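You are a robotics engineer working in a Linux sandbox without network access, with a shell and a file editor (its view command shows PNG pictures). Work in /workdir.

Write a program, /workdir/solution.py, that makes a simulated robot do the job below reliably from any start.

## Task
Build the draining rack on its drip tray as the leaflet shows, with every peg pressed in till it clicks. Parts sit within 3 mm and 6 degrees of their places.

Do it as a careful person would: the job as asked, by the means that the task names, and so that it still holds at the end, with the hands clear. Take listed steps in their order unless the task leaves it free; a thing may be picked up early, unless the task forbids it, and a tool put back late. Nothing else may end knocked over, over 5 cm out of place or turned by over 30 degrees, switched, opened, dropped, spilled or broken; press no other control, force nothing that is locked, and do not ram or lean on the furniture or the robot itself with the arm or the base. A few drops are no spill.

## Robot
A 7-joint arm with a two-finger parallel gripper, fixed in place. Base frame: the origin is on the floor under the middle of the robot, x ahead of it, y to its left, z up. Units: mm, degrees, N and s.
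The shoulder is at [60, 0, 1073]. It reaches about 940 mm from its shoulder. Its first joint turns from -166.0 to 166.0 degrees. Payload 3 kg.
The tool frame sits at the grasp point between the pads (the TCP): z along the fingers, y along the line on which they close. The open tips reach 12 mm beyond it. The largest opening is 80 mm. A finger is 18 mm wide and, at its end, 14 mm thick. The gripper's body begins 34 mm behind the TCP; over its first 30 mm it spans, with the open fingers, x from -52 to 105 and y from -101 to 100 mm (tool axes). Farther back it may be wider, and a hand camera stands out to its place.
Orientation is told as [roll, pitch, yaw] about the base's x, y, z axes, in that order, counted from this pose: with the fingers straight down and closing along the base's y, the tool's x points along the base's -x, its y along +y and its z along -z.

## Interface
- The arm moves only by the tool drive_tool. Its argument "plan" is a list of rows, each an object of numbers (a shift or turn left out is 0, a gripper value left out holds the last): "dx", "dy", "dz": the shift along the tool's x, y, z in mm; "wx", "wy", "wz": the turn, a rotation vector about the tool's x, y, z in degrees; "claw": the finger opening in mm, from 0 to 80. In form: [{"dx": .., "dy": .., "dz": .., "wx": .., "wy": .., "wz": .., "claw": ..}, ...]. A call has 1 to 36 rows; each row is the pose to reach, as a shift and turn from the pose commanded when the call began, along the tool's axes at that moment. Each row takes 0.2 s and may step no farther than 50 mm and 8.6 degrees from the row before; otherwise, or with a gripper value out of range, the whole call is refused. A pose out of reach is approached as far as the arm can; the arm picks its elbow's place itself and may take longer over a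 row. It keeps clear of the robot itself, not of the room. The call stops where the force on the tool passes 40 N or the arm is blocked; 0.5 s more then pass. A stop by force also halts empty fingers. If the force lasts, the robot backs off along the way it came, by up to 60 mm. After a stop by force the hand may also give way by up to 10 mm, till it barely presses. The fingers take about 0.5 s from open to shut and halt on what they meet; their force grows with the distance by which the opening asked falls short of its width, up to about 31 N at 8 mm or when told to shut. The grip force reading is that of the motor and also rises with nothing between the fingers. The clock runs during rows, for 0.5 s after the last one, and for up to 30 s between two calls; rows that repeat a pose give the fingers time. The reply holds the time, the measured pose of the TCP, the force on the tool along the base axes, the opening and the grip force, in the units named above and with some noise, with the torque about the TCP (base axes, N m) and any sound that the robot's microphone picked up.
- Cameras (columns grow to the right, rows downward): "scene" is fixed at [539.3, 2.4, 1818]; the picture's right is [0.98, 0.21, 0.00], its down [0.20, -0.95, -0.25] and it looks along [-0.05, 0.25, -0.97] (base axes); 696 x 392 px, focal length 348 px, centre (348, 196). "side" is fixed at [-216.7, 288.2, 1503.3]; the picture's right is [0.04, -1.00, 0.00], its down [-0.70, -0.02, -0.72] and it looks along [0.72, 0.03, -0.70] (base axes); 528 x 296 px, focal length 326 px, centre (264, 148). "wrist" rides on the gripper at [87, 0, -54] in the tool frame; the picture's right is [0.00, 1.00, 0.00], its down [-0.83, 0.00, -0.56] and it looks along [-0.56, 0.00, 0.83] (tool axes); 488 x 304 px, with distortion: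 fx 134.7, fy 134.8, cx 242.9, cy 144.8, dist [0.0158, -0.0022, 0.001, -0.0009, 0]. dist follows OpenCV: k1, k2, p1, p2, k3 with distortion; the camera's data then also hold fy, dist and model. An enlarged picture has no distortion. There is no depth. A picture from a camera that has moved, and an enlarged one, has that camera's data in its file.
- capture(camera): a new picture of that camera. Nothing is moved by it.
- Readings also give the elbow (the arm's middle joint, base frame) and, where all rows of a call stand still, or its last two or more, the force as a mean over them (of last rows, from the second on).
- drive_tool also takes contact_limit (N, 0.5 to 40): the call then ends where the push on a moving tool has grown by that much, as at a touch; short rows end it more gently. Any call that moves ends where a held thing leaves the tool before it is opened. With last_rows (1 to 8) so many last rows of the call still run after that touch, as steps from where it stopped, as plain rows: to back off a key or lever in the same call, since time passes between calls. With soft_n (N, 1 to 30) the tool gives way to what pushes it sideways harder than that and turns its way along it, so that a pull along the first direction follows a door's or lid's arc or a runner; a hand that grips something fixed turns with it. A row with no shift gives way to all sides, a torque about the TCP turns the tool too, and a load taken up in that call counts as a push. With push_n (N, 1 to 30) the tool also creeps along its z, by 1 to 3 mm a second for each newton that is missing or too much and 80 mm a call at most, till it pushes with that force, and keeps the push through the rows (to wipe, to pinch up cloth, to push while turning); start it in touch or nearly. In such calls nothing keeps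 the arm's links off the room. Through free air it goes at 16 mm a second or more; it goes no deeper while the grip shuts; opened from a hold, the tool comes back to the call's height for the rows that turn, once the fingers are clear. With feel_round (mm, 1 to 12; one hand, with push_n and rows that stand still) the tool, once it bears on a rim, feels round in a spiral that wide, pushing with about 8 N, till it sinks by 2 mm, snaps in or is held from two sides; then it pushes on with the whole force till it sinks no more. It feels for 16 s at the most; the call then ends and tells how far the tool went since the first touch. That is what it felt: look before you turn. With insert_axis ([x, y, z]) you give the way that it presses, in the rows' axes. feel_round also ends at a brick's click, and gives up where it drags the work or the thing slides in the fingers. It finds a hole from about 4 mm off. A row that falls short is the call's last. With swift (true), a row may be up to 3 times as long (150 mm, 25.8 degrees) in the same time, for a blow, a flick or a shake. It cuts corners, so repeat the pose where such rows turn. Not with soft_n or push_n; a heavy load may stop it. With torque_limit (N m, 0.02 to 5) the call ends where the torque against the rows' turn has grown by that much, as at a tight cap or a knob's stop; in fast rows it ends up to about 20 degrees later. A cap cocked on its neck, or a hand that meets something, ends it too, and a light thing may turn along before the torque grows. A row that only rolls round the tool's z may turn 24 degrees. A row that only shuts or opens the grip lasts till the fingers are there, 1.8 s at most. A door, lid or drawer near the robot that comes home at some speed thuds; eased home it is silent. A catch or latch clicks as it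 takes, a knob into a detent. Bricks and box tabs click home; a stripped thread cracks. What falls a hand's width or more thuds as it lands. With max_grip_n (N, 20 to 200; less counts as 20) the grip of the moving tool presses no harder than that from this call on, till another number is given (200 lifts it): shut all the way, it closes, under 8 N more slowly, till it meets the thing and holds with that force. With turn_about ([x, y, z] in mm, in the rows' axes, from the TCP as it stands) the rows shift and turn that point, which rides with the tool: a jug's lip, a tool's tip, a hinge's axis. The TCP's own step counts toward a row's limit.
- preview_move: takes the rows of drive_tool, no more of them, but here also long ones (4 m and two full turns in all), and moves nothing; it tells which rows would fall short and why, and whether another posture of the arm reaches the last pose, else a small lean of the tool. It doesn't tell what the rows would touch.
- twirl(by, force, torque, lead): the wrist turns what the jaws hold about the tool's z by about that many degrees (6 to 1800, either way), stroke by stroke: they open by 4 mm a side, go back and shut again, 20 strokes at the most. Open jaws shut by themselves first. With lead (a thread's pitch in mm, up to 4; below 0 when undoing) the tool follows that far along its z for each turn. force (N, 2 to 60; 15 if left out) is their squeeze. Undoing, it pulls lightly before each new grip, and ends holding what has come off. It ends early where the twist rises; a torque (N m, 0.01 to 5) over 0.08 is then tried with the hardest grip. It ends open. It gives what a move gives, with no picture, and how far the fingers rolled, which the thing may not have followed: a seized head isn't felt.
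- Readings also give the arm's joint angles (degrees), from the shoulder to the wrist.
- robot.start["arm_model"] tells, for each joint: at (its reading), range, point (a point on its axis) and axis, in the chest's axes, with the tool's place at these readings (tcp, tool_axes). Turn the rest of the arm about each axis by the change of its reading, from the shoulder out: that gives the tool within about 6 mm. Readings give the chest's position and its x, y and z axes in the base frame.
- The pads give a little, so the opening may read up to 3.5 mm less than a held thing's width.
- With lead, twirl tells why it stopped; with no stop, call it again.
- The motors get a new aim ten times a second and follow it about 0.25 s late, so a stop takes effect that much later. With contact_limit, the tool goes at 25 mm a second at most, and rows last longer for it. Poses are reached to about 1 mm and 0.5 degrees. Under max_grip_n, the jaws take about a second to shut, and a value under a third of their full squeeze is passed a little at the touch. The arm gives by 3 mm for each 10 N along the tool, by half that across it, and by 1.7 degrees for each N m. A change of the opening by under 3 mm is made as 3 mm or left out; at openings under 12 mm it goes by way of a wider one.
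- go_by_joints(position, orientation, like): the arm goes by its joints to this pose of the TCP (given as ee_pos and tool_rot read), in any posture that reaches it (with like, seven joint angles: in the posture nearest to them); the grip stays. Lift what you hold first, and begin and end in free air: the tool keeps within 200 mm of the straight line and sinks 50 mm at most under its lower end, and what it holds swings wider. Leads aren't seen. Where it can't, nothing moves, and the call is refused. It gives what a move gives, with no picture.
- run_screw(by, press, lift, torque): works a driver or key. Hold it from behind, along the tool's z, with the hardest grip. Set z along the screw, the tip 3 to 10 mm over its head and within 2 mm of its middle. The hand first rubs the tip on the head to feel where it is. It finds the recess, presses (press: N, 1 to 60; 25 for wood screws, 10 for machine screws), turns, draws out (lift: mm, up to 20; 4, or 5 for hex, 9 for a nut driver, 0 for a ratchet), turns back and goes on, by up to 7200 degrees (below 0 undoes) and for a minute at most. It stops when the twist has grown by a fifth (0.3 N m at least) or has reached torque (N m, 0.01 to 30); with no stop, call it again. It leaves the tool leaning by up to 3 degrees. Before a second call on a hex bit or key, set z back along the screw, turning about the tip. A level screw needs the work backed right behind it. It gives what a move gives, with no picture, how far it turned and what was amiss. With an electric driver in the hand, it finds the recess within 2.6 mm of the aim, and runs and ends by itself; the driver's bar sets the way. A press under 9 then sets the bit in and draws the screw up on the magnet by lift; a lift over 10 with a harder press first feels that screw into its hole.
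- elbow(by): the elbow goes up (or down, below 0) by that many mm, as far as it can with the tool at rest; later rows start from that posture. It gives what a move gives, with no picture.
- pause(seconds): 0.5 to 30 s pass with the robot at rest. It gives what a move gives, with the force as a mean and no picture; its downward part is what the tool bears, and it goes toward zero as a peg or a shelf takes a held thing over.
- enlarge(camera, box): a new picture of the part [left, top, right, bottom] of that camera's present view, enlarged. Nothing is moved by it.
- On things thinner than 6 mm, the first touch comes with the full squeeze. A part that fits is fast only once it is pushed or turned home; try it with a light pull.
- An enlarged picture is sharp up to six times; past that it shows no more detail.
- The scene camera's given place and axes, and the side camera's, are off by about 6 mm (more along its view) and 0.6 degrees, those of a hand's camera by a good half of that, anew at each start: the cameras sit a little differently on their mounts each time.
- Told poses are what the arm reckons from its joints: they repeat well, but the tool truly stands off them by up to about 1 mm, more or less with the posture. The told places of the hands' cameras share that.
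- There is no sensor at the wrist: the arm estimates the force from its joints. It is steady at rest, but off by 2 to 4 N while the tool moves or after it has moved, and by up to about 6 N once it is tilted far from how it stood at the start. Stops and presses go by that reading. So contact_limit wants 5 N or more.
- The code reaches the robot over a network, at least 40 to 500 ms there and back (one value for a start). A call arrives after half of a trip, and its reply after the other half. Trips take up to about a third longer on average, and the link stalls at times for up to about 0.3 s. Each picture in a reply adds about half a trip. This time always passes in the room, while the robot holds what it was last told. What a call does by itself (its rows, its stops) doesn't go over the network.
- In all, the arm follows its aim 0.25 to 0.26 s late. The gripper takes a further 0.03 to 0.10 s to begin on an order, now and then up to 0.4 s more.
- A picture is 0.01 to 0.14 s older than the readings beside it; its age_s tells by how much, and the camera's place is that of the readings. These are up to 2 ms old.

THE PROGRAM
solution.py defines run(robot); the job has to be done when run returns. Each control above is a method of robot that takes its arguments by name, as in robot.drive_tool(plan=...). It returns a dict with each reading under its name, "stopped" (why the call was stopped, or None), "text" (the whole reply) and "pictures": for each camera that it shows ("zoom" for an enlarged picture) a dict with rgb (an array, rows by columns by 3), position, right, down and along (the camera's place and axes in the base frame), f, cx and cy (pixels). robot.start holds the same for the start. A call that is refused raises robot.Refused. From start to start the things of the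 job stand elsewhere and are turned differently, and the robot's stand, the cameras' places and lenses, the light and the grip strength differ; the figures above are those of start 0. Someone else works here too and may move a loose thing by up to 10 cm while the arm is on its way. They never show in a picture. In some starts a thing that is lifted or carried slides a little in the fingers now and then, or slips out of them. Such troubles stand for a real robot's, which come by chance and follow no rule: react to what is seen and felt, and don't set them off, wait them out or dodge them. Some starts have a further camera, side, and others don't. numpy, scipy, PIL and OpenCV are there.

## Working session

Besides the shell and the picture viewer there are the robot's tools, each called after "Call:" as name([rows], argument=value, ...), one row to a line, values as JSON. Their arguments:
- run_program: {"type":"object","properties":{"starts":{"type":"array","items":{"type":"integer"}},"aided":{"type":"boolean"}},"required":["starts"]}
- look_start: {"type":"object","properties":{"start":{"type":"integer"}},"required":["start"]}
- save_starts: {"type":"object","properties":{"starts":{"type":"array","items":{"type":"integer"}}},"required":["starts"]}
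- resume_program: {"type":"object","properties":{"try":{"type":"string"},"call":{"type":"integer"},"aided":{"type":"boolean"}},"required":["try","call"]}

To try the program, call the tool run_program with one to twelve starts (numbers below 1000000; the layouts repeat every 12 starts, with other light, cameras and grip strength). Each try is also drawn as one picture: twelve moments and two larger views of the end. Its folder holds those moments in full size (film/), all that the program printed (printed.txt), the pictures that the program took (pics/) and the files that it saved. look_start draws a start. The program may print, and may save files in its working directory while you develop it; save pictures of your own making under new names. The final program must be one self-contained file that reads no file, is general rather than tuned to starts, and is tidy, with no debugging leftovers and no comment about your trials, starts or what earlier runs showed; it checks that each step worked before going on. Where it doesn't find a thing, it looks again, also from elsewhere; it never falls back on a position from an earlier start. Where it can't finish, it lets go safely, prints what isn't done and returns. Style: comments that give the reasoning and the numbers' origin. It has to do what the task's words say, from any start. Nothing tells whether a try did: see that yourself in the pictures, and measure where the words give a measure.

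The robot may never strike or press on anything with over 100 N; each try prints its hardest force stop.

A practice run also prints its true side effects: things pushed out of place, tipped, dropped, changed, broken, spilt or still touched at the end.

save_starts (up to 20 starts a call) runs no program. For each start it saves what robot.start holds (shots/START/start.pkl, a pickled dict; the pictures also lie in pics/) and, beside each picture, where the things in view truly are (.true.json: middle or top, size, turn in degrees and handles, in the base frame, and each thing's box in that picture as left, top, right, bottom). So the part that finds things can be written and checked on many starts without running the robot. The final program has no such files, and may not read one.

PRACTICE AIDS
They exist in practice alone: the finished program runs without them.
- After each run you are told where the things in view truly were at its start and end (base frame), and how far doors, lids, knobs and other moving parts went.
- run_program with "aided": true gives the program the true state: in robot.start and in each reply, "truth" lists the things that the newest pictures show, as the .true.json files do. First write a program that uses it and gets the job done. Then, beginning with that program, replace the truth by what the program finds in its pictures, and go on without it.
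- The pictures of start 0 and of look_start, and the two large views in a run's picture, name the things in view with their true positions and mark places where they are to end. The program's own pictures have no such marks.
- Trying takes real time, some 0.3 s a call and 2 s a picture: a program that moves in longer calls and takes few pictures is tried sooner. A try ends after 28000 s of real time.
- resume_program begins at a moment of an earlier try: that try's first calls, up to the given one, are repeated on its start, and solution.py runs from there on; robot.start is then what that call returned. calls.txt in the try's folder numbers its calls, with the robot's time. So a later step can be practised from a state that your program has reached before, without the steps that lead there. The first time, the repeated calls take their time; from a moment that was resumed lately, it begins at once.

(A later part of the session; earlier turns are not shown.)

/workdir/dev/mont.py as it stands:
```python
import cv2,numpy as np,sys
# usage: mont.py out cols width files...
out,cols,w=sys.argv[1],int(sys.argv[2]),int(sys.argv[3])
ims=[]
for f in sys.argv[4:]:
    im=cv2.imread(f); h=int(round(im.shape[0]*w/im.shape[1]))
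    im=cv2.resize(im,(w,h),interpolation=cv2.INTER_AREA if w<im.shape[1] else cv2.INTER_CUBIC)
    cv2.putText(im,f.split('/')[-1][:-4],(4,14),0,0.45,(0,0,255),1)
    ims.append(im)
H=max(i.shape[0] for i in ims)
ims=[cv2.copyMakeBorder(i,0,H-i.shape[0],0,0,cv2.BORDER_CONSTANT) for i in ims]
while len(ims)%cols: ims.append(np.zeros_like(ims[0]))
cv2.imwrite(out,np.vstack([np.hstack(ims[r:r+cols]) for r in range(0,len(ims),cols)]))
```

Call:
run_program(starts=[3600,3602,3604,3607,3609,3611], aided=true)

```text
start 3600: the program ran to its end; ended at 1172 s after 965 calls; force stops 1, the hardest at 40 N; side effects: none; picture: runs/023_start3600/film.png
truly, at the start (base frame, mm): short bearer middle [463.0, 209.0, 758.0], turned -41.0 degrees; short bearer middle [412.0, 467.0, 758.0], turned -129.0 degrees; peg rail middle [332.0, 516.0, 758.0], turned 45.0 degrees; peg rail middle [227.0, 596.0, 740.0], turned 45.0 degrees; cutlery pot middle [573.0, 44.0, 790.0], turned 45.0 degrees; cutlery divider middle [855.0, -1.0, 799.0], turned -140.0 degrees; plate peg middle [643.0, 49.0, 785.0], turned -45.0 degrees; plate peg middle [682.0, 88.0, 785.0], turned -45.0 degrees; plate peg middle [721.0, 127.0, 785.0], turned -45.0 degrees; plate peg middle [760.0, 166.0, 785.0], turned -45.0 degrees; plate peg middle [679.0, 14.0, 785.0], turned -45.0 degrees; plate peg middle [718.0, 53.0, 785.0], turned -45.0 degrees; plate peg middle [757.0, 92.0, 785.0], turned -45.0 degrees; plate peg middle [796.0, 131.0, 785.0], turned -45.0 degrees; tall glass peg middle [799.0, 205.0, 810.0], turned -45.0 degrees; tall glass peg middle [834.0, 170.0, 810.0], turned -45.0 degrees
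truly, at the end (base frame, mm): short bearer middle [600.0, 271.0, 765.0], turned 45.0 degrees; short bearer middle [470.0, 401.0, 765.0], turned -135.0 degrees; peg rail middle [565.0, 366.0, 777.0], turned -45.0 degrees; peg rail middle [505.0, 307.0, 777.0], turned -45.0 degrees; cutlery pot middle [573.0, 44.0, 790.0], turned 45.0 degrees; cutlery divider middle [855.0, -1.0, 799.0], turned -140.0 degrees; plate peg middle [520.0, 411.0, 815.0], turned -3.0 degrees; plate peg middle [580.0, 351.0, 815.0], turned -32.0 degrees; plate peg middle [461.0, 352.0, 815.0], turned -11.0 degrees; plate peg middle [520.0, 292.0, 815.0], turned -117.0 degrees; plate peg middle [550.0, 381.0, 815.0], turned -92.0 degrees; plate peg middle [609.0, 322.0, 815.0], turned -89.0 degrees; plate peg middle [490.0, 322.0, 815.0], turned 24.0 degrees; plate peg middle [550.0, 262.0, 815.0], turned 15.0 degrees; tall glass peg middle [799.0, 205.0, 810.0], turned -45.0 degrees; tall glass peg middle [710.0, -58.0, 810.0], turned -43.0 degrees
rail: it slipped out of the fingers
plate peg: it slipped out of the fingers
plate peg: it slipped out of the fingers
plate peg: it slipped out of the fingers
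plate peg: it slipped out of the fingers
plate peg: it slipped out of the fingers
plate peg: it met no catch, so it is upside down
Stopped: there is no way to take a plate peg
Not in place: 1 x plate peg, 1 x pot, 1 x divider, 2 x tall peg

start 3602: the program ran to its end; ended at 1076 s after 679 calls; force stops 0; side effects: none; picture: runs/023_start3602/film.png
truly, at the start (base frame, mm): short bearer middle [396.0, 566.0, 758.0], turned 45.0 degrees; short bearer middle [357.0, 605.0, 758.0], turned 45.0 degrees; peg rail middle [332.0, 658.0, 758.0], turned 45.0 degrees; peg rail middle [233.0, 692.0, 758.0], turned -113.0 degrees; cutlery pot middle [938.0, 231.0, 790.0], turned 151.0 degrees; cutlery divider middle [797.0, 64.0, 799.0], turned -60.0 degrees; plate peg middle [643.0, 191.0, 785.0], turned -45.0 degrees; plate peg middle [682.0, 230.0, 785.0], turned -45.0 degrees; plate peg middle [721.0, 269.0, 785.0], turned -45.0 degrees; plate peg middle [760.0, 308.0, 785.0], turned -45.0 degrees; plate peg middle [679.0, 156.0, 785.0], turned -45.0 degrees; plate peg middle [718.0, 194.0, 785.0], turned -45.0 degrees; plate peg middle [757.0, 233.0, 785.0], turned -45.0 degrees; plate peg middle [796.0, 272.0, 785.0], turned -45.0 degrees; tall glass peg middle [799.0, 346.0, 810.0], turned -45.0 degrees; tall glass peg middle [834.0, 311.0, 810.0], turned -45.0 degrees
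truly, at the end (base frame, mm): short bearer middle [469.0, 543.0, 765.0], turned 45.0 degrees; short bearer middle [599.0, 413.0, 765.0], turned 45.0 degrees; peg rail middle [565.0, 507.0, 777.0], turned 135.0 degrees; peg rail middle [504.0, 448.0, 777.0], turned -45.0 degrees; cutlery pot middle [688.0, 386.0, 797.0], turned -148.0 degrees; cutlery divider middle [687.0, 386.0, 810.0], turned -47.0 degrees; plate peg middle [520.0, 551.0, 815.0], turned -12.0 degrees; plate peg middle [580.0, 492.0, 815.0], turned -49.0 degrees; plate peg middle [460.0, 493.0, 815.0], turned -6.0 degrees; plate peg middle [519.0, 433.0, 815.0], turned -93.0 degrees; plate peg middle [550.0, 522.0, 815.0], turned 16.0 degrees; plate peg middle [609.0, 462.0, 815.0], turned -103.0 degrees; plate peg middle [489.0, 463.0, 815.0], turned -91.0 degrees; plate peg middle [549.0, 403.0, 816.0], turned -65.0 degrees; tall glass peg middle [601.0, 332.0, 817.0], turned -24.0 degrees; tall glass peg middle [636.0, 298.0, 817.0], turned -69.0 degrees
plate peg: it slipped out of the fingers
plate peg: it slipped out of the fingers
plate peg: it slipped out of the fingers
plate peg: it slipped out of the fingers
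The rack is built, and every peg has clicked.

start 3604: the program ran to its end; ended at 1128 s after 859 calls; force stops 0; side effects: none; picture: runs/023_start3604/film.png
truly, at the start (base frame, mm): short bearer middle [356.0, 687.0, 758.0], turned 50.0 degrees; short bearer middle [359.0, 470.0, 758.0], turned 42.0 degrees; peg rail middle [368.0, 552.0, 758.0], turned 45.0 degrees; peg rail middle [329.0, 590.0, 758.0], turned 45.0 degrees; cutlery pot middle [947.0, 103.0, 790.0], turned 141.0 degrees; cutlery divider middle [863.0, 75.0, 799.0], turned -102.0 degrees; plate peg middle [679.0, 85.0, 785.0], turned -45.0 degrees; plate peg middle [718.0, 124.0, 785.0], turned -45.0 degrees; plate peg middle [757.0, 163.0, 785.0], turned -45.0 degrees; plate peg middle [796.0, 202.0, 785.0], turned -45.0 degrees; plate peg middle [714.0, 49.0, 785.0], turned -45.0 degrees; plate peg middle [753.0, 88.0, 785.0], turned -45.0 degrees; plate peg middle [792.0, 127.0, 785.0], turned -45.0 degrees; plate peg middle [831.0, 166.0, 785.0], turned -45.0 degrees; tall glass peg middle [834.0, 240.0, 810.0], turned -45.0 degrees; tall glass peg middle [870.0, 205.0, 810.0], turned -45.0 degrees
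truly, at the end (base frame, mm): short bearer middle [505.0, 437.0, 765.0], turned 45.0 degrees; short bearer middle [635.0, 306.0, 765.0], turned 45.0 degrees; peg rail middle [600.0, 401.0, 777.0], turned -45.0 degrees; peg rail middle [540.0, 342.0, 777.0], turned -45.0 degrees; cutlery pot middle [724.0, 281.0, 797.0], turned 77.0 degrees; cutlery divider middle [696.0, 168.0, 768.0], turned -58.0 degrees; plate peg middle [556.0, 446.0, 815.0], turned 0.0 degrees; plate peg middle [615.0, 387.0, 815.0], turned 20.0 degrees; plate peg middle [496.0, 387.0, 816.0], turned 50.0 degrees; plate peg middle [555.0, 328.0, 815.0], turned 49.0 degrees; plate peg middle [585.0, 416.0, 815.0], turned -108.0 degrees; plate peg middle [644.0, 357.0, 815.0], turned -100.0 degrees; plate peg middle [525.0, 357.0, 815.0], turned 30.0 degrees; plate peg middle [585.0, 298.0, 815.0], turned 120.0 degrees; tall glass peg middle [834.0, 240.0, 810.0], turned -45.0 degrees; tall glass peg middle [870.0, 205.0, 810.0], turned -45.0 degrees
bearer: it slipped out of the fingers
bearer: it is no longer where it was
bearer: it slipped out of the fingers
plate peg: it slipped out of the fingers
plate peg: it slipped out of the fingers
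plate peg: it slipped out of the fingers
plate peg: it slipped out of the fingers
plate peg: it slipped out of the fingers
plate peg: it slipped out of the fingers
plate peg: its hole was not found
divider: it slipped out of the fingers
Stopped: there is no way to take a divider
Not in place: 1 x divider, 2 x tall peg

start 3607: the program ran to its end; ended at 1255 s after 1121 calls; force stops 4, the hardest at 40 N; side effects: none; picture: runs/023_start3607/film.png
truly, at the start (base frame, mm): short bearer middle [351.0, 293.0, 758.0], turned 140.0 degrees; short bearer middle [244.0, 518.0, 758.0], turned -129.0 degrees; peg rail middle [234.0, 581.0, 758.0], turned 45.0 degrees; peg rail middle [169.0, 673.0, 752.0], turned -145.0 degrees; cutlery pot middle [827.0, 116.0, 790.0], turned -165.0 degrees; cutlery divider middle [666.0, 13.0, 799.0], turned 83.0 degrees; plate peg middle [573.0, 120.0, 785.0], turned -45.0 degrees; plate peg middle [612.0, 159.0, 785.0], turned -45.0 degrees; plate peg middle [651.0, 198.0, 785.0], turned -45.0 degrees; plate peg middle [689.0, 237.0, 785.0], turned -45.0 degrees; plate peg middle [608.0, 85.0, 785.0], turned -45.0 degrees; plate peg middle [647.0, 124.0, 785.0], turned -45.0 degrees; plate peg middle [686.0, 163.0, 785.0], turned -45.0 degrees; plate peg middle [725.0, 202.0, 785.0], turned -45.0 degrees; tall glass peg middle [728.0, 276.0, 810.0], turned -45.0 degrees; tall glass peg middle [764.0, 240.0, 810.0], turned -45.0 degrees
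truly, at the end (base frame, mm): short bearer middle [529.0, 342.0, 765.0], turned -135.0 degrees; short bearer middle [399.0, 471.0, 765.0], turned -135.0 degrees; peg rail middle [493.0, 436.0, 777.0], turned 135.0 degrees; peg rail middle [434.0, 377.0, 777.0], turned 135.0 degrees; cutlery pot middle [617.0, 316.0, 797.0], turned -158.0 degrees; cutlery divider middle [617.0, 315.0, 810.0], turned 135.0 degrees; plate peg middle [449.0, 481.0, 815.0], turned 40.0 degrees; plate peg middle [508.0, 422.0, 815.0], turned 14.0 degrees; plate peg middle [479.0, 333.0, 815.0], turned 126.0 degrees; plate peg middle [419.0, 392.0, 816.0], turned -169.0 degrees; plate peg middle [478.0, 451.0, 815.0], turned 50.0 degrees; plate peg middle [538.0, 392.0, 815.0], turned -117.0 degrees; plate peg middle [390.0, 422.0, 816.0], turned -24.0 degrees; plate peg middle [449.0, 363.0, 816.0], turned -61.0 degrees; tall glass peg middle [531.0, 262.0, 817.0], turned -18.0 degrees; tall glass peg middle [564.0, 228.0, 818.0], turned 130.0 degrees
bearer: it slipped out of the fingers
plate peg: it slipped out of the fingers
plate peg: it slipped out of the fingers
plate peg: the fingers did not close on it as they should
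plate peg: the fingers did not close on it as they should
plate peg: the fingers did not close on it as they should
plate peg: the fingers did not close on it as they should
plate peg: it slipped out of the fingers
plate peg: it slipped out of the fingers
pot: it slipped out of the fingers
tall peg: it slipped out of the fingers
tall peg: it slipped out of the fingers
The rack is built, and every peg has clicked.

start 3609: the program ran to its end; ended at 660 s after 513 calls; force stops 0; side effects: none; picture: runs/023_start3609/film.png
truly, at the start (base frame, mm): short bearer middle [395.0, 313.0, 758.0], turned -42.0 degrees; short bearer middle [237.0, 558.0, 758.0], turned 51.0 degrees; peg rail middle [368.0, 552.0, 758.0], turned 45.0 degrees; peg rail middle [329.0, 590.0, 758.0], turned 45.0 degrees; cutlery pot middle [932.0, 62.0, 790.0], turned 120.0 degrees; cutlery divider middle [738.0, -1.0, 799.0], turned -154.0 degrees; plate peg middle [679.0, 85.0, 785.0], turned -45.0 degrees; plate peg middle [718.0, 124.0, 785.0], turned -45.0 degrees; plate peg middle [757.0, 163.0, 785.0], turned -45.0 degrees; plate peg middle [796.0, 202.0, 785.0], turned -45.0 degrees; plate peg middle [714.0, 49.0, 785.0], turned -45.0 degrees; plate peg middle [753.0, 88.0, 785.0], turned -45.0 degrees; plate peg middle [792.0, 127.0, 785.0], turned -45.0 degrees; plate peg middle [831.0, 166.0, 785.0], turned -45.0 degrees; tall glass peg middle [834.0, 240.0, 810.0], turned -45.0 degrees; tall glass peg middle [870.0, 205.0, 810.0], turned -45.0 degrees
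truly, at the end (base frame, mm): short bearer middle [634.0, 307.0, 765.0], turned 45.0 degrees; short bearer middle [504.0, 437.0, 765.0], turned 45.0 degrees; peg rail middle [599.0, 402.0, 777.0], turned -45.0 degrees; peg rail middle [540.0, 343.0, 777.0], turned -45.0 degrees; cutlery pot middle [1034.0, -121.0, 758.0], turned 146.0 degrees; cutlery divider middle [738.0, -1.0, 799.0], turned -155.0 degrees; plate peg middle [555.0, 447.0, 815.0], turned 6.0 degrees; plate peg middle [614.0, 388.0, 815.0], turned 50.0 degrees; plate peg middle [495.0, 388.0, 815.0], turned -13.0 degrees; plate peg middle [554.0, 328.0, 815.0], turned 30.0 degrees; plate peg middle [584.0, 417.0, 815.0], turned -139.0 degrees; plate peg middle [644.0, 358.0, 815.0], turned -111.0 degrees; plate peg middle [525.0, 358.0, 815.0], turned 21.0 degrees; plate peg middle [584.0, 299.0, 815.0], turned -17.0 degrees; tall glass peg middle [834.0, 240.0, 810.0], turned -45.0 degrees; tall glass peg middle [870.0, 205.0, 810.0], turned -45.0 degrees
rail: it slipped out of the fingers
plate peg: it slipped out of the fingers
pot: it slipped out of the fingers
Stopped: there is no way to take a pot
Not in place: 1 x pot, 1 x divider, 2 x tall peg

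start 3611: the program ran to its end; ended at 563 s after 493 calls; force stops 0; side effects: none; picture: runs/023_start3611/film.png
truly, at the start (base frame, mm): short bearer middle [327.0, 269.0, 758.0], turned -56.0 degrees; short bearer middle [295.0, 409.0, 758.0], turned -133.0 degrees; peg rail middle [297.0, 481.0, 758.0], turned 45.0 degrees; peg rail middle [190.0, 537.0, 756.0], turned 77.0 degrees; cutlery pot middle [702.0, -122.0, 790.0], turned 165.0 degrees; cutlery divider middle [769.0, -30.0, 799.0], turned -18.0 degrees; plate peg middle [608.0, 14.0, 785.0], turned -45.0 degrees; plate peg middle [647.0, 53.0, 785.0], turned -45.0 degrees; plate peg middle [686.0, 92.0, 785.0], turned -45.0 degrees; plate peg middle [725.0, 131.0, 785.0], turned -45.0 degrees; plate peg middle [643.0, -21.0, 785.0], turned -45.0 degrees; plate peg middle [682.0, 18.0, 785.0], turned -45.0 degrees; plate peg middle [721.0, 57.0, 785.0], turned -45.0 degrees; plate peg middle [760.0, 95.0, 785.0], turned -45.0 degrees; tall glass peg middle [764.0, 170.0, 810.0], turned -45.0 degrees; tall glass peg middle [799.0, 134.0, 810.0], turned -45.0 degrees
truly, at the end (base frame, mm): short bearer middle [565.0, 236.0, 765.0], turned -135.0 degrees; short bearer middle [434.0, 366.0, 765.0], turned -135.0 degrees; peg rail middle [530.0, 331.0, 777.0], turned -45.0 degrees; peg rail middle [470.0, 271.0, 777.0], turned -45.0 degrees; cutlery pot middle [702.0, -122.0, 790.0], turned 165.0 degrees; cutlery divider middle [769.0, -30.0, 799.0], turned -18.0 degrees; plate peg middle [485.0, 375.0, 815.0], turned 32.0 degrees; plate peg middle [647.0, 53.0, 785.0], turned -45.0 degrees; plate peg middle [686.0, 92.0, 785.0], turned -45.0 degrees; plate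 peg middle [725.0, 131.0, 785.0], turned -45.0 degrees; plate peg middle [643.0, -21.0, 785.0], turned -45.0 degrees; plate peg middle [682.0, 18.0, 785.0], turned -45.0 degrees; plate peg middle [721.0, 57.0, 785.0], turned -45.0 degrees; plate peg middle [760.0, 95.0, 785.0], turned -45.0 degrees; tall glass peg middle [764.0, 170.0, 810.0], turned -45.0 degrees; tall glass peg middle [799.0, 134.0, 810.0], turned -45.0 degrees
rail: it slipped out of the fingers
plate peg: it slipped out of the fingers
plate peg: the fingers met something
plate peg: the fingers met something
plate peg: the fingers met something
plate peg: the fingers met something
plate peg: it was not found
plate peg: the fingers met something
plate peg: the fingers met something
plate peg: the fingers met something
plate peg: the fingers met something
Stopped: a plate peg could not be brought to its place
Not in place: 8 x plate peg, 1 x pot, 1 x divider, 2 x tall peg
```

```bash
cd /workdir; cat > dev/lg.sh <<'E'
#!/bin/sh
# lg.sh RUN FROM TO [pattern] : compact log lines between two call numbers
awk -v a=$2 -v b=$3 '$1>=a && $1<=b' /workdir/runs/$1/log.txt | grep -E "${4:-.}" | sed -E "s/ +/ /g; s/^ ?([0-9]+) [0-9]+/\1/; s/-0\.0/0/g; s/([0-9])\.0([],])/\1\2/g; s/plate peg/peg/g; s/\['contact_limit'\]/cl/; s/_(platepeg|hold|rail|tray|miss|end|bearer|pot|divider|tallpeg)$//; s/, /,/g" | cut -c1-${5:-150}
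E
chmod +x dev/lg.sh; dev/lg.sh 023_start3600 270 1000 "BRING|DROP|TROUBLE|OBST|SHOVE|PLAN peg|PLAN plate|PLAN rail|TRAY|END\?|snap|40 N|force" 125 | uniq
```

```text
286 [] z 826.9 F [-0.5,-0.3,7.7] w 11.0 ['heard: snap']
289 BRING peg seat 6
295 PLAN peg lean 10>10 grip [ 0. -0. 12.] open 36 FINAL [21.1 42.1 63. ] up[0,0,1]
308 DROP peg 0.0
308 TROUBLE ('it slipped out of the fingers',) [116.2 0.4 128.5] up[-0.12,0,-0.99] [20.1,23.5,4.3,119,0.6,30.8,-15.7] ['0.91'
313 TRAY [0. 0. 0.] ['0.94'] v030
326 PLAN peg lean 0>0 grip [-0. -0. 12.] open 36 FINAL [21.1 42.1 63. ] up[0,0,1]
349 [] z 826.2 F [1,-1.1,8.4] w 11.0 ['heard: snap']
352 BRING peg seat 7
357 TRAY [0. 0. 0.] ['0.97'] v034
362 PLAN peg lean 0>0 grip [-0. -0. 12.] open 36 FINAL [63.1 41.8 63. ] up[0,0,1]
374 DROP peg 0.0
374 TROUBLE ('it slipped out of the fingers',) [143.7 7.6 137.8] up[0,0,-1] [25.2,26.9,-2.9,109.4,1.9,43.8,11.4] ['0.88']
379 TRAY [0. 0. 0.] ['0.95'] v036
394 END? 0.66 v039
398 END? 0.78 v040
399 PLAN peg lean 0>0 grip [-6.7 0. 15. ] open 36 VIA [-225. -5. -1.] up[-1,0,0]
422 TRAY [0. 0. 0.] ['0.96'] v042
427 PLAN peg lean 30>60 grip [ 8.3 -4.8 30. ] open 36 FINAL [63.1 41.8 63. ] up[0,0,1]
455 PLAN peg lean 0>0 grip [-0. -0. 12.] open 36 FINAL [63.1 41.8 63. ] up[0,0,1]
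467 [] z 826.3 F [0,-1.2,7.4] w 11.4 ['heard: snap']
470 BRING peg seat 8
475 TRAY [0. 0. 0.] ['0.96'] v047
480 PLAN peg lean 10>10 grip [-0. -0. 12.] open 36 FINAL [-63.2 -40.9 63. ] up[0,0,1]
510 [] z 825.2 F [-1.1,-0.8,6.3] w 11.4 ['heard: snap']
513 BRING peg seat 9
519 PLAN peg lean 10>10 grip [ 0. -0. 12.] open 36 FINAL [-21.2 -40.9 63. ] up[0,0,1]
530 DROP peg 0.0
530 TROUBLE ('it slipped out of the fingers',) [330.5 -14.1 129.2] up[-0.17,0,-0.98] [6.8,35.5,0.9,99.4,-1.2,35.1,0.8] ['0.88
536 PLAN peg lean 10>10 grip [ 0. -0. 12.] open 36 FINAL [-21.2 -40.9 63. ] up[0,0,1]
558 [] z 826.9 F [-2.9,0.1,10.6] w 11.4 ['heard: snap']
561 BRING peg seat 10
567 PLAN peg lean 0>0 grip [-0. 0. 12.] open 36 FINAL [ 20.8 -41. 63. ] up[0,0,1]
579 DROP peg 0.0
579 TROUBLE ('it slipped out of the fingers',) [ 21.3 -41.7 114.5] up[0,0,-1] [33,18,-0.6,128.5,0.3,33.5,77.2] ['0.90']
584 TRAY [0. 0. 0.] ['0.97'] v056
641 END? 0.61 v062
645 END? 0.73 v063
646 PLAN peg lean 30>60 grip [ 4.8 -8.3 30. ] open 36 FINAL [ 20.8 -41. 63. ] up[0,0,1]
646 PLAN peg lean 30>60 grip [ 2.5 -9.3 15. ] open 36 FINAL [ 20.8 -41. 63. ] up[0,0,1]
646 OBSTACLES [('rail','[ -0.2 -40.9 25. ] up'),('rail','[ 0.1 42.3 25. ] up[-0')]
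646 BRING rail aside
652 PLAN rail lean 0>0 grip [-21. 0. 54.] open 36 VIA [-225. -5. 6.] up[0,0,1]
668 BRING rail aside
673 TRAY [0. 0. 0.] ['0.97'] v066
678 PLAN rail lean 0>0 grip [21. 0. 54.] open 36 VIA [-345. -50. 6.] up[0,0,1]
695 BRING peg aside
700 TRAY [0. 0. 0.] ['0.97'] v069
705 PLAN peg lean 0>0 grip [ -6.7 0. -30. ] open 36 VIA [ 405. -140. -1.] up[-1,0,0]
713 [] z 764.6 F [2.5,-1.3,-0.4] w 11.0 ['stopped in row 1: the force on the tool passed its limit at 40 N (the readings are 
722 BRING rail seat 2
727 TRAY [0. 0. 0.] ['0.95'] v072
732 PLAN rail lean 0>0 grip [21. 0. 54.] open 36 FINAL [ 0. 42.5 25. ] up[0,0,1]
755 BRING rail seat 3
760 PLAN rail lean 0>0 grip [-21. 0. 54.] open 36 FINAL [ 0. -42.5 25. ] up[0,0,1]
781 BRING peg seat 10
786 PLAN peg lean 0>0 grip [-0. 0. 12.] open 36 FINAL [ 22. -41.3 63. ] up[0,0,1]
798 DROP peg 0.0
798 TROUBLE ('it slipped out of the fingers',) [274. 24.9 106.1] up[0,0,-1] [-5.4,44.4,22.9,88.6,-20.5,51.2,-36.8] ['0.88']
814 END? 0.72 v082
817 END? 0.70 v083
818 BRING peg seat 10
823 PLAN peg lean 30>60 grip [ 9.3 -2.5 30. ] open 36 FINAL [ 22. -41.3 63. ] up[0,0,1]
851 PLAN peg lean 0>0 grip [-0. 0. 12.] open 36 FINAL [ 22. -41.3 63. ] up[0,0,1]
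863 [] z 825.5 F [-1.8,-1.3,10.4] w 11.4 ['heard: snap']
866 BRING peg seat 11
871 TRAY [0. 0. 0.] ['0.94'] v088
876 PLAN peg lean 30>60 grip [-2.5 9.3 0. ] open 36 FINAL [ 64. -41.2 63. ] up[0,0,1]
876 PLAN peg lean 30>60 grip [9.6 0. 0. ] open 36 FINAL [ 64. -41.2 63. ] up[0,0,1]
876 PLAN peg lean 15>75 grip [ 8.3 2.2 30. ] open 36 FINAL [ 64. -41.2 63. ] up[0,0,1]
876 OBSTACLES [('tall peg','[330. 95. 58.] up[0.')]
876 BRING tall peg aside
897 BRING peg seat 11
903 PLAN peg lean 15>75 grip [ 8.3 2.2 30. ] open 36 FINAL [ 64. -41.2 63. ] up[0,0,1]
931 PLAN peg lean 0>0 grip [-0. -0. 12.] open 36 FINAL [ 64. -41.2 63. ] up[0,0,1]
950 TROUBLE ('it met no catch,so it is upside down',) [ 65.8 -38.8 68.9] up[01,0,-1] [10.3,26.9,16.8,124.9,-15.6,29.6,39] ['0
950 TROUBLE ('there is no place to put it down',) [ 65.8 -38.8 68.9] up[01,0,-1] [10.3,26.9,16.8,124.9,-15.6,29.6,39] ['0.49'
959 TRAY [0. 0. 0.] ['0.94'] v097
964 TROUBLE ('there is no way to take a peg',) [118.3 -53.9 187.1] up[0,0,-1] [1,13.2,21.9,123.6,-7,44.3,-0.8] ['0.87']
```

```bash
cd /workdir; dev/lg.sh 023_start3600 705 714 . 260; echo; dev/lg.sh 023_start3600 798 818 "see|cands|END"; dev/lg.sh 023_start3600 866 872 . ;echo; dev/lg.sh 023_start3600 905 1000 . 150 | uniq -c | cut -c5-
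```

```text
705 PLAN peg lean 0>0 grip [ -6.7 0. -30. ] open 36 VIA [ 405. -140. -1.] up[-1,0,0]
711 cl z 764.5 F [0.8,-0.1,0.1] w 36.1 ['TOUCH']
713 [] z 764.6 F [2.5,-1.3,-0.4] w 11.0 ['stopped in row 1: the force on the tool passed its limit at 40 N (the readings are from after the stop); the c']

803 see peg False [281.3 19.5 40. ] up[0,0,1] s0.42 d0.48 n255 c0.23 ERR[-24.3 -32.4 24.7] tilt 0/90 v080
807 cands peg [('0.47',[274,60,19]),('0.47',[274,59,19]),('0.45',[275,62,13]),('0.34',[274,47,45])]
807 cands peg [('0.47',[274,60,19]),('0.47',[274,59,19]),('0.45',[275,62,13]),('0.34',[274,47,45])]
811 see peg True [274.8 59.9 15.6] up[-0.99,-0.14,0] s0.99 d0.97 n310 c0.81 ERR[-0.3 0.7 0.3] tilt 90/90 v081
814 END? 0.72 v082
817 END? 0.70 v083
866 BRING peg seat 11
871 TRAY [0. 0. 0.] ['0.94'] v088

  1 915 hold d [ 0. -0.5 -0.6] [-0. 0.1 -0. ] s0.92 d0.87 fits1 n 148 w 11.0 ERR[-0. 0.5 -0.6] tilt 0/179 EXP[-0.3 1.2 -0.7] tilt 0/179 v093
  1 923 hold d [0.2 0.2 0.5] [0. 1.1 0.1] s0.95 d0.96 fits1 n 146 w 11.0 ERR[-0.3 0.1 -0.8] tilt 1/179 EXP[ 0. -0.3 -0.9] tilt 0/179 v094
  1 930 see peg True [ 63.1 -40.6 62.8] up[0,0.01,1] s0.97 d0.96 n220 c0.52 ERR[ 1.1 0.8 -0.4] tilt 1/180 v095
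  1 931 PLAN peg lean 0>0 grip [-0. -0. 12.] open 36 FINAL [ 64. -41.2 63. ] up[0,0,1]
  1 943 [] z 826.4 F [-1.5,2.1,12.1] w 11.0 []
  1 944 [] z 826.3 F [-2.5,1.5,16.1] w 11.0 []
  1 945 [] z 826.0 F [-2.7,-0.1,20.6] w 11.0 []
  1 946 [] z 823.6 F [-2.8,-0.8,19.7] w 11.8 []
  1 947 [] z 821.1 F [-1.5,-0.7,19.1] w 11.4 []
  1 948 [] z 820.9 F [-3.3,-1.8,23.4] w 11.0 []
  1 949 [] z 820.7 F [-5.6,-3,30.5] w 11.0 []
  1 950 hold d [ 0. -0.1 0.1] [-0. 0. -0.] s0.63 d0.64 fits1 n 76 w 11.0 ERR[ 1.8 0.2 -6.4] tilt 1/179 EXP[ 1.8 0.2 -6.3] tilt 1/179 v096
  1 950 TROUBLE ('it met no catch,so it is upside down',) [ 65.8 -38.8 68.9] up[01,0,-1] [10.3,26.9,16.8,124.9,-15.6,29.6,39] ['0.49']
  1 950 TROUBLE ('there is no place to put it down',) [ 65.8 -38.8 68.9] up[01,0,-1] [10.3,26.9,16.8,124.9,-15.6,29.6,39] ['0.49']
  1 951 cl z 821.1 F [-3.7,-1.2,6.2] w 11.0 ['TOUCH']
  1 959 TRAY [0. 0. 0.] ['0.94'] v097
  1 963 see peg True [ 64. -40.4 62.8] up[01,0,-1] s0.97 d0.96 n237 c0.51 ERR[ 0.9 1.3 -0.4] tilt 180/180 v098
  2 964 PLAN none
  1 964 TROUBLE ('there is no way to take a peg',) [118.3 -53.9 187.1] up[0,0,-1] [1,13.2,21.9,123.6,-7,44.3,-0.8] ['0.87']
  1 965 END real 630 s,cpu 140 s
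```

```bash
cd /workdir; grep -h "40 N" runs/023_start3607/log.txt | cut -c1-60;  grep -n "did not close" runs/023_start3607/log.txt | cut -c1-30; dev/lg.sh 023_start3607 200 460 "BRING|DROP|TROUBLE|OBST|SHOVE|PLAN|TRAY|END\?|40 N|TOUCH|see plate" 140 | uniq | head -48
```

```text
518   611        [] z 764.2 F [-3.4, 1.5, 4.2] w 24.8 ['stop
537   632        [] z 763.9 F [-3.8, 1.1, 3.7] w 28.2 ['stop
556   653        [] z 763.9 F [-1.3, -0.7, 5.1] w 27.6 ['sto
575   674        [] z 763.9 F [-0.4, 1.8, 2.7] w 28.2 ['stop
156:519   613 TROUBLE ('the fi
162:538   634 TROUBLE ('the fi
168:557   654 TROUBLE ('the fi
175:576   675 TROUBLE ('the fi
203 DROP peg 0.0
203 TROUBLE ('it slipped out of the fingers',) [ 68.2 -22.3 110.9] up[-0.17,0,-0.99] [6.1,21.3,29.5,131.9,-28.4,22,25.9] ['0.86']
208 TRAY [0. 0. 0.] ['0.88'] v023
212 see peg False [ 70.5 -17.9 40. ] up[0,0,1] s0.27 d0.35 n223 c0.15 ERR[ 1.3 63.7 13.3] tilt 0/59 v024
220 see peg True [115.5 -63.8 24.7] up[-0.85,07,-0.52] s0.87 d0.80 n335 c0.48 ERR[ 0.5 -0.6 -2. ] tilt 121/59 v025
223 END? 0.64 v026
227 END? 0.80 v027
228 PLAN peg lean 1>60 grip [-9.3 2.5 0. ] open 36 FINAL [-63.1 42.8 63. ] up[0,0,1]
288 TRAY [0. 0. 0.] ['0.89'] v038
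292 see peg True [-63.9 42.5 67.2] up[0,0.02,1] s0.90 d0.88 n220 c0.55 ERR[ 1.2 0.6 -2.5] tilt 1/1 v039
293 PLAN peg lean 1>0 grip [-0. -0. 12.] open 36 FINAL [-63.1 42.8 63. ] up[0,0,1]
308 BRING peg seat 5
313 TRAY [0. 0. 0.] ['0.88'] v040
317 see peg True [ 329.4 -125.5 33.1] up[0,0,1] s0.81 d0.78 n260 c0.60 ERR[-0.2 -0.7 -1.7] tilt 0/0 v041
318 PLAN peg lean 0>0 grip [-0. 0. 12.] open 36 FINAL [-21.1 42.9 63. ] up[0,0,1]
343 BRING peg seat 6
348 see peg True [279.4 -70.2 33. ] up[0,0,1] s0.79 d0.73 n257 c0.58 ERR[-0.3 -0.3 -1.8] tilt 0/0 v043
349 PLAN peg lean 10>10 grip [ 0. -0. 12.] open 36 FINAL [20.9 43. 63. ] up[0,0,1]
374 BRING peg seat 7
379 see peg True [329.5 -70.1 32.9] up[0,0,1] s0.79 d0.75 n258 c0.61 ERR[ 0.2 -0.6 -1.8] tilt 0/0 v045
380 PLAN peg lean 0>0 grip [-0. -0. 12.] open 36 FINAL [62.9 43.1 63. ] up[0,0,1]
405 BRING peg seat 8
410 see peg True [279.4 -15.2 33. ] up[0,0,1] s0.82 d0.78 n258 c0.59 ERR[-0.3 -0.4 -1.7] tilt 0/0 v047
411 PLAN peg lean 10>10 grip [-0. -0. 12.] open 36 FINAL [-62.4 -42.6 63. ] up[0,0,1]
423 DROP peg 0.0
423 TROUBLE ('it slipped out of the fingers',) [ -5.9 -38.1 111.1] up[-0.17,01,-0.98] [15.2,18.2,27.8,136.1,-26.9,19.6,25] ['0.87']
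428 TRAY [0. 0. 0.] ['0.90'] v048
432 see peg False [-13.8 -43.3 76.7] up[0.03,-0.29,0.96] s0.32 d0.41 n305 c0.20 ERR[-55.2 -66.6 11. ] tilt 17/0 v049
440 see peg True [36.8 -9.7 5.9] up[-1,0,0] s0.98 d0.98 n236 c0.73 ERR[ 0.3 -0.7 -1.8] tilt 90/90 v050
443 END? 0.49 v051
447 END? 0.60 v052
448 PLAN none
448 PLAN peg lean 30>60 grip [ 8.3 -4.8 30. ] open 36 FINAL [-62.4 -42.6 63. ] up[0,0,1]
448 PLAN none
448 PLAN peg lean 30>60 grip [ 8.3 -4.8 30. ] open 36 FINAL [-62.4 -42.6 63. ] up[0,0,1]
448 OBSTACLES [('rail','[ 0.6 -42.4 25. ] up'),('rail','[-0.1 42.9 25. ] up[0.')]
448 BRING rail aside
454 PLAN rail lean 45>45 grip [-72. 0. 13.] open 44 VIA [-315. -50. 6.] up[0,0,1]
```

```bash
cd /workdir; dev/lg.sh 023_start3607 500 600 "PLAN|40 N|TOUCH|see plate|cl|\[\]" 125 | uniq | head -24; echo; dev/lg.sh 023_start3611 200 500 "BRING|DROP|TROUBLE|OBST|SHOVE|PLAN|END\?|40 N|TOUCH|see plate" 135 | uniq | head -24
```

```text
509 see peg True [36.6 -9.7 6. ] up[-1,0,0] s0.92 d0.93 n298 c0.65 ERR[ 0.1 -0.5 -1.7] tilt 90/90 v059
510 PLAN peg lean 0>0 grip [-6.7 0. 30. ] open 36 VIA [ 195. -140. -1.] up[-1,0,0]
516 cl z 763.9 F [-2.1,1.6,3.7] w 36.6 ['TOUCH']
518 [] z 764.2 F [-3.4,1.5,4.2] w 24.8 ['stopped in row 1: the force on the tool passed its limit at 40 N (the readings are f
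519 TROUBLE ('the fingers did not close on it as they should',) [ 6.8 -7.5 13.8] up[0,0,-1] [-11.4,57,55.2,116.3,-68.2,47.8,-
528 see peg True [37.3 -6.4 6. ] up[-1,0,0] s0.97 d0.98 n296 c0.64 ERR[ 1. 0.3 -1.7] tilt 90/90 v061
529 PLAN peg lean 0>0 grip [-6.7 0. 30. ] open 36 VIA [ 195. -140. -1.] up[-1,0,0]
535 cl z 763.9 F [-2.2,3.8,2.6] w 36.0 ['TOUCH']
537 [] z 763.9 F [-3.8,1.1,3.7] w 28.2 ['stopped in row 1: the force on the tool passed its limit at 40 N (the readings are f
538 TROUBLE ('the fingers did not close on it as they should',) [ 7.9 -3.6 13.6] up[0,0,-1] [-11.1,57.6,55.3,115.3,-67.8,48.5
547 see peg True [38.3 -7.2 6.1] up[-1,0,0] s0.93 d0.93 n300 c0.65 ERR[ 1.1 0.1 -1.6] tilt 90/90 v063
548 PLAN peg lean 0>0 grip [-6.7 0. 15. ] open 36 VIA [ 195. -140. -1.] up[-1,0,0]
554 cl z 763.9 F [-1.6,0.4,1.8] w 36.3 ['TOUCH']
556 [] z 763.9 F [-1.3,-0.7,5.1] w 27.6 ['stopped in row 1: the force on the tool passed its limit at 40 N (the readings are 
557 TROUBLE ('the fingers did not close on it as they should',) [22.4 -5.7 13.6] up[0,0,-1] [-12.4,57,54.9,115.7,-67.5,48,-46
566 see peg True [38.6 -6.5 6. ] up[-1,0,0] s0.86 d0.91 n298 c0.67 ERR[ 0.8 0.3 -1.7] tilt 90/90 v065
567 PLAN peg lean 0>0 grip [-6.7 0. -0. ] open 36 VIA [ 195. -140. -1.] up[-1,0,0]
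572 cl z 763.7 F [-0.2,0.3,7.2] w 35.6 []
573 cl z 763.7 F [-0.3,0.8,4.6] w 35.6 ['TOUCH']
575 [] z 763.9 F [-0.4,1.8,2.7] w 28.2 ['stopped in row 1: the force on the tool passed its limit at 40 N (the readings are f
576 TROUBLE ('the fingers did not close on it as they should',) [38.4 -6.5 13.5] up[0,0,-1] [-14,56.7,54.6,116,-67.6,47.2,-47
585 see peg True [38.9 -6. 6. ] up[-1,0,0] s0.94 d0.97 n298 c0.65 ERR[ 0.4 -0.5 -1.7] tilt 90/90 v067
586 PLAN peg lean 0>0 grip [ -6.7 0. -15. ] open 36 VIA [ 195. -140. -1.] up[-1,0,0]
592 cl z 763.6 F [-0.7,1.5,1.9] w 36.3 ['TOUCH']

206 see peg False [ 90.3 -12.6 40. ] up[0,0,1] s0.43 d0.51 n216 c0.20 ERR[51. 62.7 29.2] tilt 0/91 v023
214 see peg True [ 99.2 -91.3 11.5] up[-0.99,0.11,0.02] s0.90 d0.87 n312 c0.67 ERR[1.5 0.8 0.6] tilt 89/91 v024
217 END? 0.69 v025
221 END? 0.75 v026
222 PLAN peg lean 1>0 grip [ -6.7 0. -30. ] open 22 VIA [-225. 40. -1.] up[-1,0,0]
236 cl z 758.2 F [-0.1,2,1.7] w 10.4 ['TOUCH']
247 see peg True [-225.6 39.9 -1. ] up[-1,0,0] s0.91 d0.83 n297 c0.80 ERR[1.5 0.6 0.1] tilt 90/90 v029
248 PLAN peg lean 30>60 grip [ 8.3 4.8 30. ] open 36 FINAL [-62.7 42.6 63. ] up[0,0,1]
254 cl z 760.9 F [0.1,2.4,2.5] w 35.6 ['TOUCH']
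280 see peg True [-62.7 43.5 40. ] up[0,0,1] s0.71 d0.65 n358 c0.32 ERR[ 0.9 0.7 -28.8] tilt 0/1 v032
281 PLAN peg lean 0>0 grip [-0. -0. 12.] open 36 FINAL [-62.7 42.6 63. ] up[0,0,1]
287 cl z 826.0 F [-0.3,2.6,1] w 35.6 ['TOUCH']
288 TROUBLE ('the fingers met something',) [-62.5 43.8 88.6] up[0,0,-1] [75.5,29.2,-33.5,122.2,27.4,35.8,-18.8] ['0.82']
301 see peg True [-62.8 44. 40.1] up[0,0,1] s0.69 d0.64 n388 c0.36 ERR[ 1.3 0.1 -24.7] tilt 0/2 v034
302 PLAN peg lean 10>10 grip [-0. -0. 12.] open 36 FINAL [-62.7 42.6 63. ] up[0,0,1]
308 cl z 821.6 F [0.4,1.9,0.3] w 36.0 ['heard: snap','TOUCH']
309 TROUBLE ('the fingers met something',) [-63.4 38.2 84.1] up[-0.18,0,-0.98] [73.6,26.4,-28.8,129.4,34.6,20.1,-24.8] ['0.81']
322 see peg True [-62.5 43.9 40. ] up[0,0,1] s0.70 d0.64 n387 c0.36 ERR[ 1.4 0.8 -22.9] tilt 0/1 v036
323 PLAN peg lean 10>10 grip [-0. -0. 12.] open 36 FINAL [-62.7 42.6 63. ] up[0,0,1]
329 cl z 820.4 F [0.5,1.9,1.9] w 36.0 ['TOUCH']
330 TROUBLE ('the fingers met something',) [-62.2 49.1 83.2] up[0.17,0,-0.98] [74.5,34.8,-34.8,112.7,25.2,51.1,-16.5] ['0.77']
343 see peg True [-62.5 43.2 40. ] up[0,0,1] s0.70 d0.63 n388 c0.36 ERR[ 0.9 0.4 -22.8] tilt 0/1 v038
344 PLAN peg lean 10>10 grip [-0. -0. 12.] open 36 FINAL [-62.7 42.6 63. ] up[0,0,1]
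350 cl z 820.4 F [0.6,0.6,3.5] w 36.0 ['TOUCH']
```

```bash
cd /workdir; dev/lg.sh 023_start3604 0 900 "TROUBLE|OBST|SHOVE|DROP" 75 | grep -v slipped | uniq; n=$(grep "hole was not" runs/023_start3604/log.txt | cut -c1-3); dev/lg.sh 023_start3604 $((n-95)) $((n+2)) "PLAN|MISS|hold|see" 150 | tail -20;  dev/lg.sh 023_start3604 835 900 "see" 150; dev/lg.sh 023_start3609 480 520 "PLAN|DROP|TROUBLE|see" 110 | uniq
```

```text
94 DROP bearer 0.0
115 TROUBLE ('it is no longer where it was',) [-200.1 28. 43.3] up[0,0,-1] 
261 DROP peg 0.0
344 DROP peg 0.0
409 DROP peg 0.0
473 DROP peg 0.0
534 DROP peg 0.0
596 DROP peg 0.0
722 TROUBLE ('its hole was not found',) [ 59.3 -57.8 109.8] up[-0.92,01,-0.
831 DROP divider 0.0
858 TROUBLE ('there is no way to take a divider',) [181. -63.7 168.9] up[0,
633 hold d [1.2 0.2 0.3] [-0. -0.3 0.3] s0.95 d0.81 fits1 n 212 w 10.5 ERR[ 0.8 -1.4 -2.2] tilt 89/88 EXP[ 1. -0.3 -1.9] tilt 90/88 v060
646 see peg True [-225.3 -48.8 -1.1] up[-1,0,0] s0.95 d0.90 n287 c0.84 ERR[ 0.4 -0.7 -1.5] tilt 90/90 v062
647 PLAN peg lean 30>60 grip [ 2.5 -9.3 30. ] open 36 FINAL [ 62.8 -42. 63. ] up[0,0,1]
660 hold d [ 1.4 -0.5 0.9] [-0. 0.1 0. ] s0.93 d0.92 fits1 n 149 w 10.9 ERR[ 0.6 0.5 -1.6] tilt 0/1 EXP[0.1 0.7 0.1] tilt 0/1 v063
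667 hold d [ 0. 0.4 -0.1] [-0. -0. 0.1] s0.95 d0.96 fits1 n 150 w 10.9 ERR[ 1.9 1.5 -2.7] tilt 0/1 EXP[ 2.2 1.3 -2.7] tilt 0/1 v064
667 MISS foot-hole [ 1.1 1.4 14.5] tilt 0.6 seat d [-1. -1.4 0. ] ERR[ 1.7 1.2 -1.9] tilt 1/1 v065
675 hold d [ 0.3 -0.3 0.1] [-0.1 0. 0.1] s0.88 d0.82 fits1 n 150 w 10.9 ERR[ 1.7 0.9 -2.6] tilt 1/1 EXP[ 1.5 1. -2.3] tilt 1/1 v066
675 MISS foot-hole [ 3. -0.2 14.5] tilt 0.4 seat d [-3. -1.3 0. ] ERR[ 1.5 0.5 -1.9] tilt 0/1 v067
682 hold d [0.7 0.1 0.3] [ 0. 0. -0.] s0.91 d0.92 fits1 n 150 w 10.9 ERR[ 1.5 0.7 -2.6] tilt 0/0 EXP[ 1.6 0.7 -1.8] tilt 0/0 v068
682 MISS foot-hole [-0.2 -0.6 14.5] tilt 0.6 seat d [-3.1 -1.3 0. ] ERR[ 1.2 0.4 -1.9] tilt 1/0 v069
690 hold d [-0.3 -0.1 -0. ] [ 0. -0.1 -0. ] s0.93 d0.95 fits1 n 148 w 10.9 ERR[ 1.2 0.7 -2.5] tilt 1/0 EXP[ 1.1 0.7 -2.7] tilt 1/0 v070
690 MISS foot-hole [ 0.4 0.3 14.5] tilt 0.3 seat d [-2.8 -1.1 0. ] ERR[ 0.8 0.1 -1.9] tilt 0/0 v071
698 hold d [-0.2 0.3 0.1] [ 0. -0.1 -0.1] s0.91 d0.94 fits1 n 148 w 10.9 ERR[ 0.9 0.1 -2.6] tilt 1/1 EXP[ 1.1 -0.2 -2.7] tilt 1/1 v072
698 MISS foot-hole [ 1.5 -0.8 14.5] tilt 0.6 seat d [-4.3 -1.8 0. ] ERR[ 0.5 -0.4 -1.9] tilt 1/1 v073
705 hold d [ 0. -0.1 0. ] [-0.1 0. 0.1] s0.90 d0.94 fits1 n 145 w 10.9 ERR[ 0.3 0.1 -2.1] tilt 0/1 EXP[ 0.2 0.2 -2.1] tilt 1/1 v074
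705 MISS foot-hole [-2.2 -1. 14.5] tilt 0.1 seat d [-4.1 -1.9 0. ] ERR[ 0.2 -0. -1.9] tilt 0/1 v075
713 hold d [ 0.2 -0. 0.2] [-0. 0. 0.1] s0.90 d0.93 fits1 n 148 w 10.9 ERR[ 0.8 0.7 -2.4] tilt 1/1 EXP[ 0.7 0.7 -2.1] tilt 1/1 v076
713 MISS foot-hole [-0. 0.9 14.5] tilt 0.5 seat d [-5.1 -2.1 0. ] ERR[ 0.3 -0. -1.9] tilt 1/1 v077
720 hold d [-0.1 -0. 0.2] [ 0. -0.1 -0. ] s0.90 d0.94 fits1 n 148 w 10.9 ERR[ 0.2 -0.8 -1.9] tilt 0/2 EXP[ 0. -1. -1.9] tilt 0/2 v078
720 MISS foot-hole [-2.6 1.1 14.5] tilt 0.4 seat d [-3.1 -1.4 0. ] ERR[ 0.4 -0.4 -1.9] tilt 0/2 v079
846 see divider False [173.3 45.2 144.8] up[02,02,1] s0.52 d0.50 n762 c0.15 ERR[ 28.1 112. 127.4] tilt 1/93 v091
857 see divider True [234. -53.9 14.6] up[-0.96,0.27,03] s0.87 d0.85 n412 c0.85 ERR[ 0.6 -1. -2.8] tilt 92/93 v092
483 DROP pot 0.0
483 TROUBLE ('it slipped out of the fingers',) [280.6 42.7 205.6] up[-0.45,0.01,-0.89] [-11.3,39.2,30,93.4,-9.
487 see pot False [267.5 45.2 45.1] up[0,0,1] s0.40 d0.40 n911 c0.29 ERR[-244.5 334.7 39.2] tilt 0/90 v042
511 see pot True [676.4 -19.1 5.7] up[-0.97,-0.26,0] s0.72 d0.72 n1072 c0.66 ERR[-1.3 -0.1 -0.3] tilt 90/90 v0
512 PLAN none
512 TROUBLE ('there is no way to take a pot',) [ 554.3 -171.7 228. ] up[0,0,-1] [-17.5,58.6,16.9,42,-14.5,80.8
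```

```bash
cd /workdir; dev/lg.sh 023_start3604 661 683 "\[\] z" 150; dev/lg.sh 023_start3604 722 800 "TRAY|PLAN|MISS|snap|TROU" 130; cd runs/023_start3604; python3 ../../dev/mont.py ../../dev/a.png 3 480 v065_miss.jpg v069_miss.jpg v077_miss.jpg
```

```text
664 [] z 860.0 F [1.6,2.4,11] w 10.9 []
665 [] z 859.9 F [1.4,2.8,16] w 10.9 []
666 [] z 859.6 F [2.9,2.1,21.5] w 10.9 []
672 [] z 859.8 F [1.7,2.5,10.7] w 10.9 []
673 [] z 859.7 F [2,2.7,15.8] w 10.9 []
674 [] z 859.0 F [3,2.4,22.2] w 10.9 []
679 [] z 859.2 F [1.5,1.8,6.3] w 10.9 []
680 [] z 859.1 F [1.7,1.8,10.7] w 10.9 []
681 [] z 858.9 F [1.6,1.7,18.4] w 10.9 []
722 TROUBLE ('its hole was not found',) [ 59.3 -57.8 109.8] up[-0.92,01,-0.39] [-46,76.2,63.5,139.6,-11.6,-31.2,-75.3] ['0.96']
738 PLAN peg lean 30>60 grip [ 2.5 -9.3 15. ] open 36 FINAL [ 62.8 -42. 63. ] up[0,0,1]
767 PLAN peg lean 1>0 grip [-0. 0. 12.] open 36 FINAL [ 62.8 -42. 63. ] up[0,0,1]
779 [] z 826.1 F [0.3,-0.4,7.8] w 11.2 ['heard: snap']
787 TRAY [-0. 0. 0.] ['0.95'] v085
792 PLAN pot lean 35>35 grip [-2.6 1.5 36. ] open 79 FINAL [173. 45. 45.] up[0,0,1]
```

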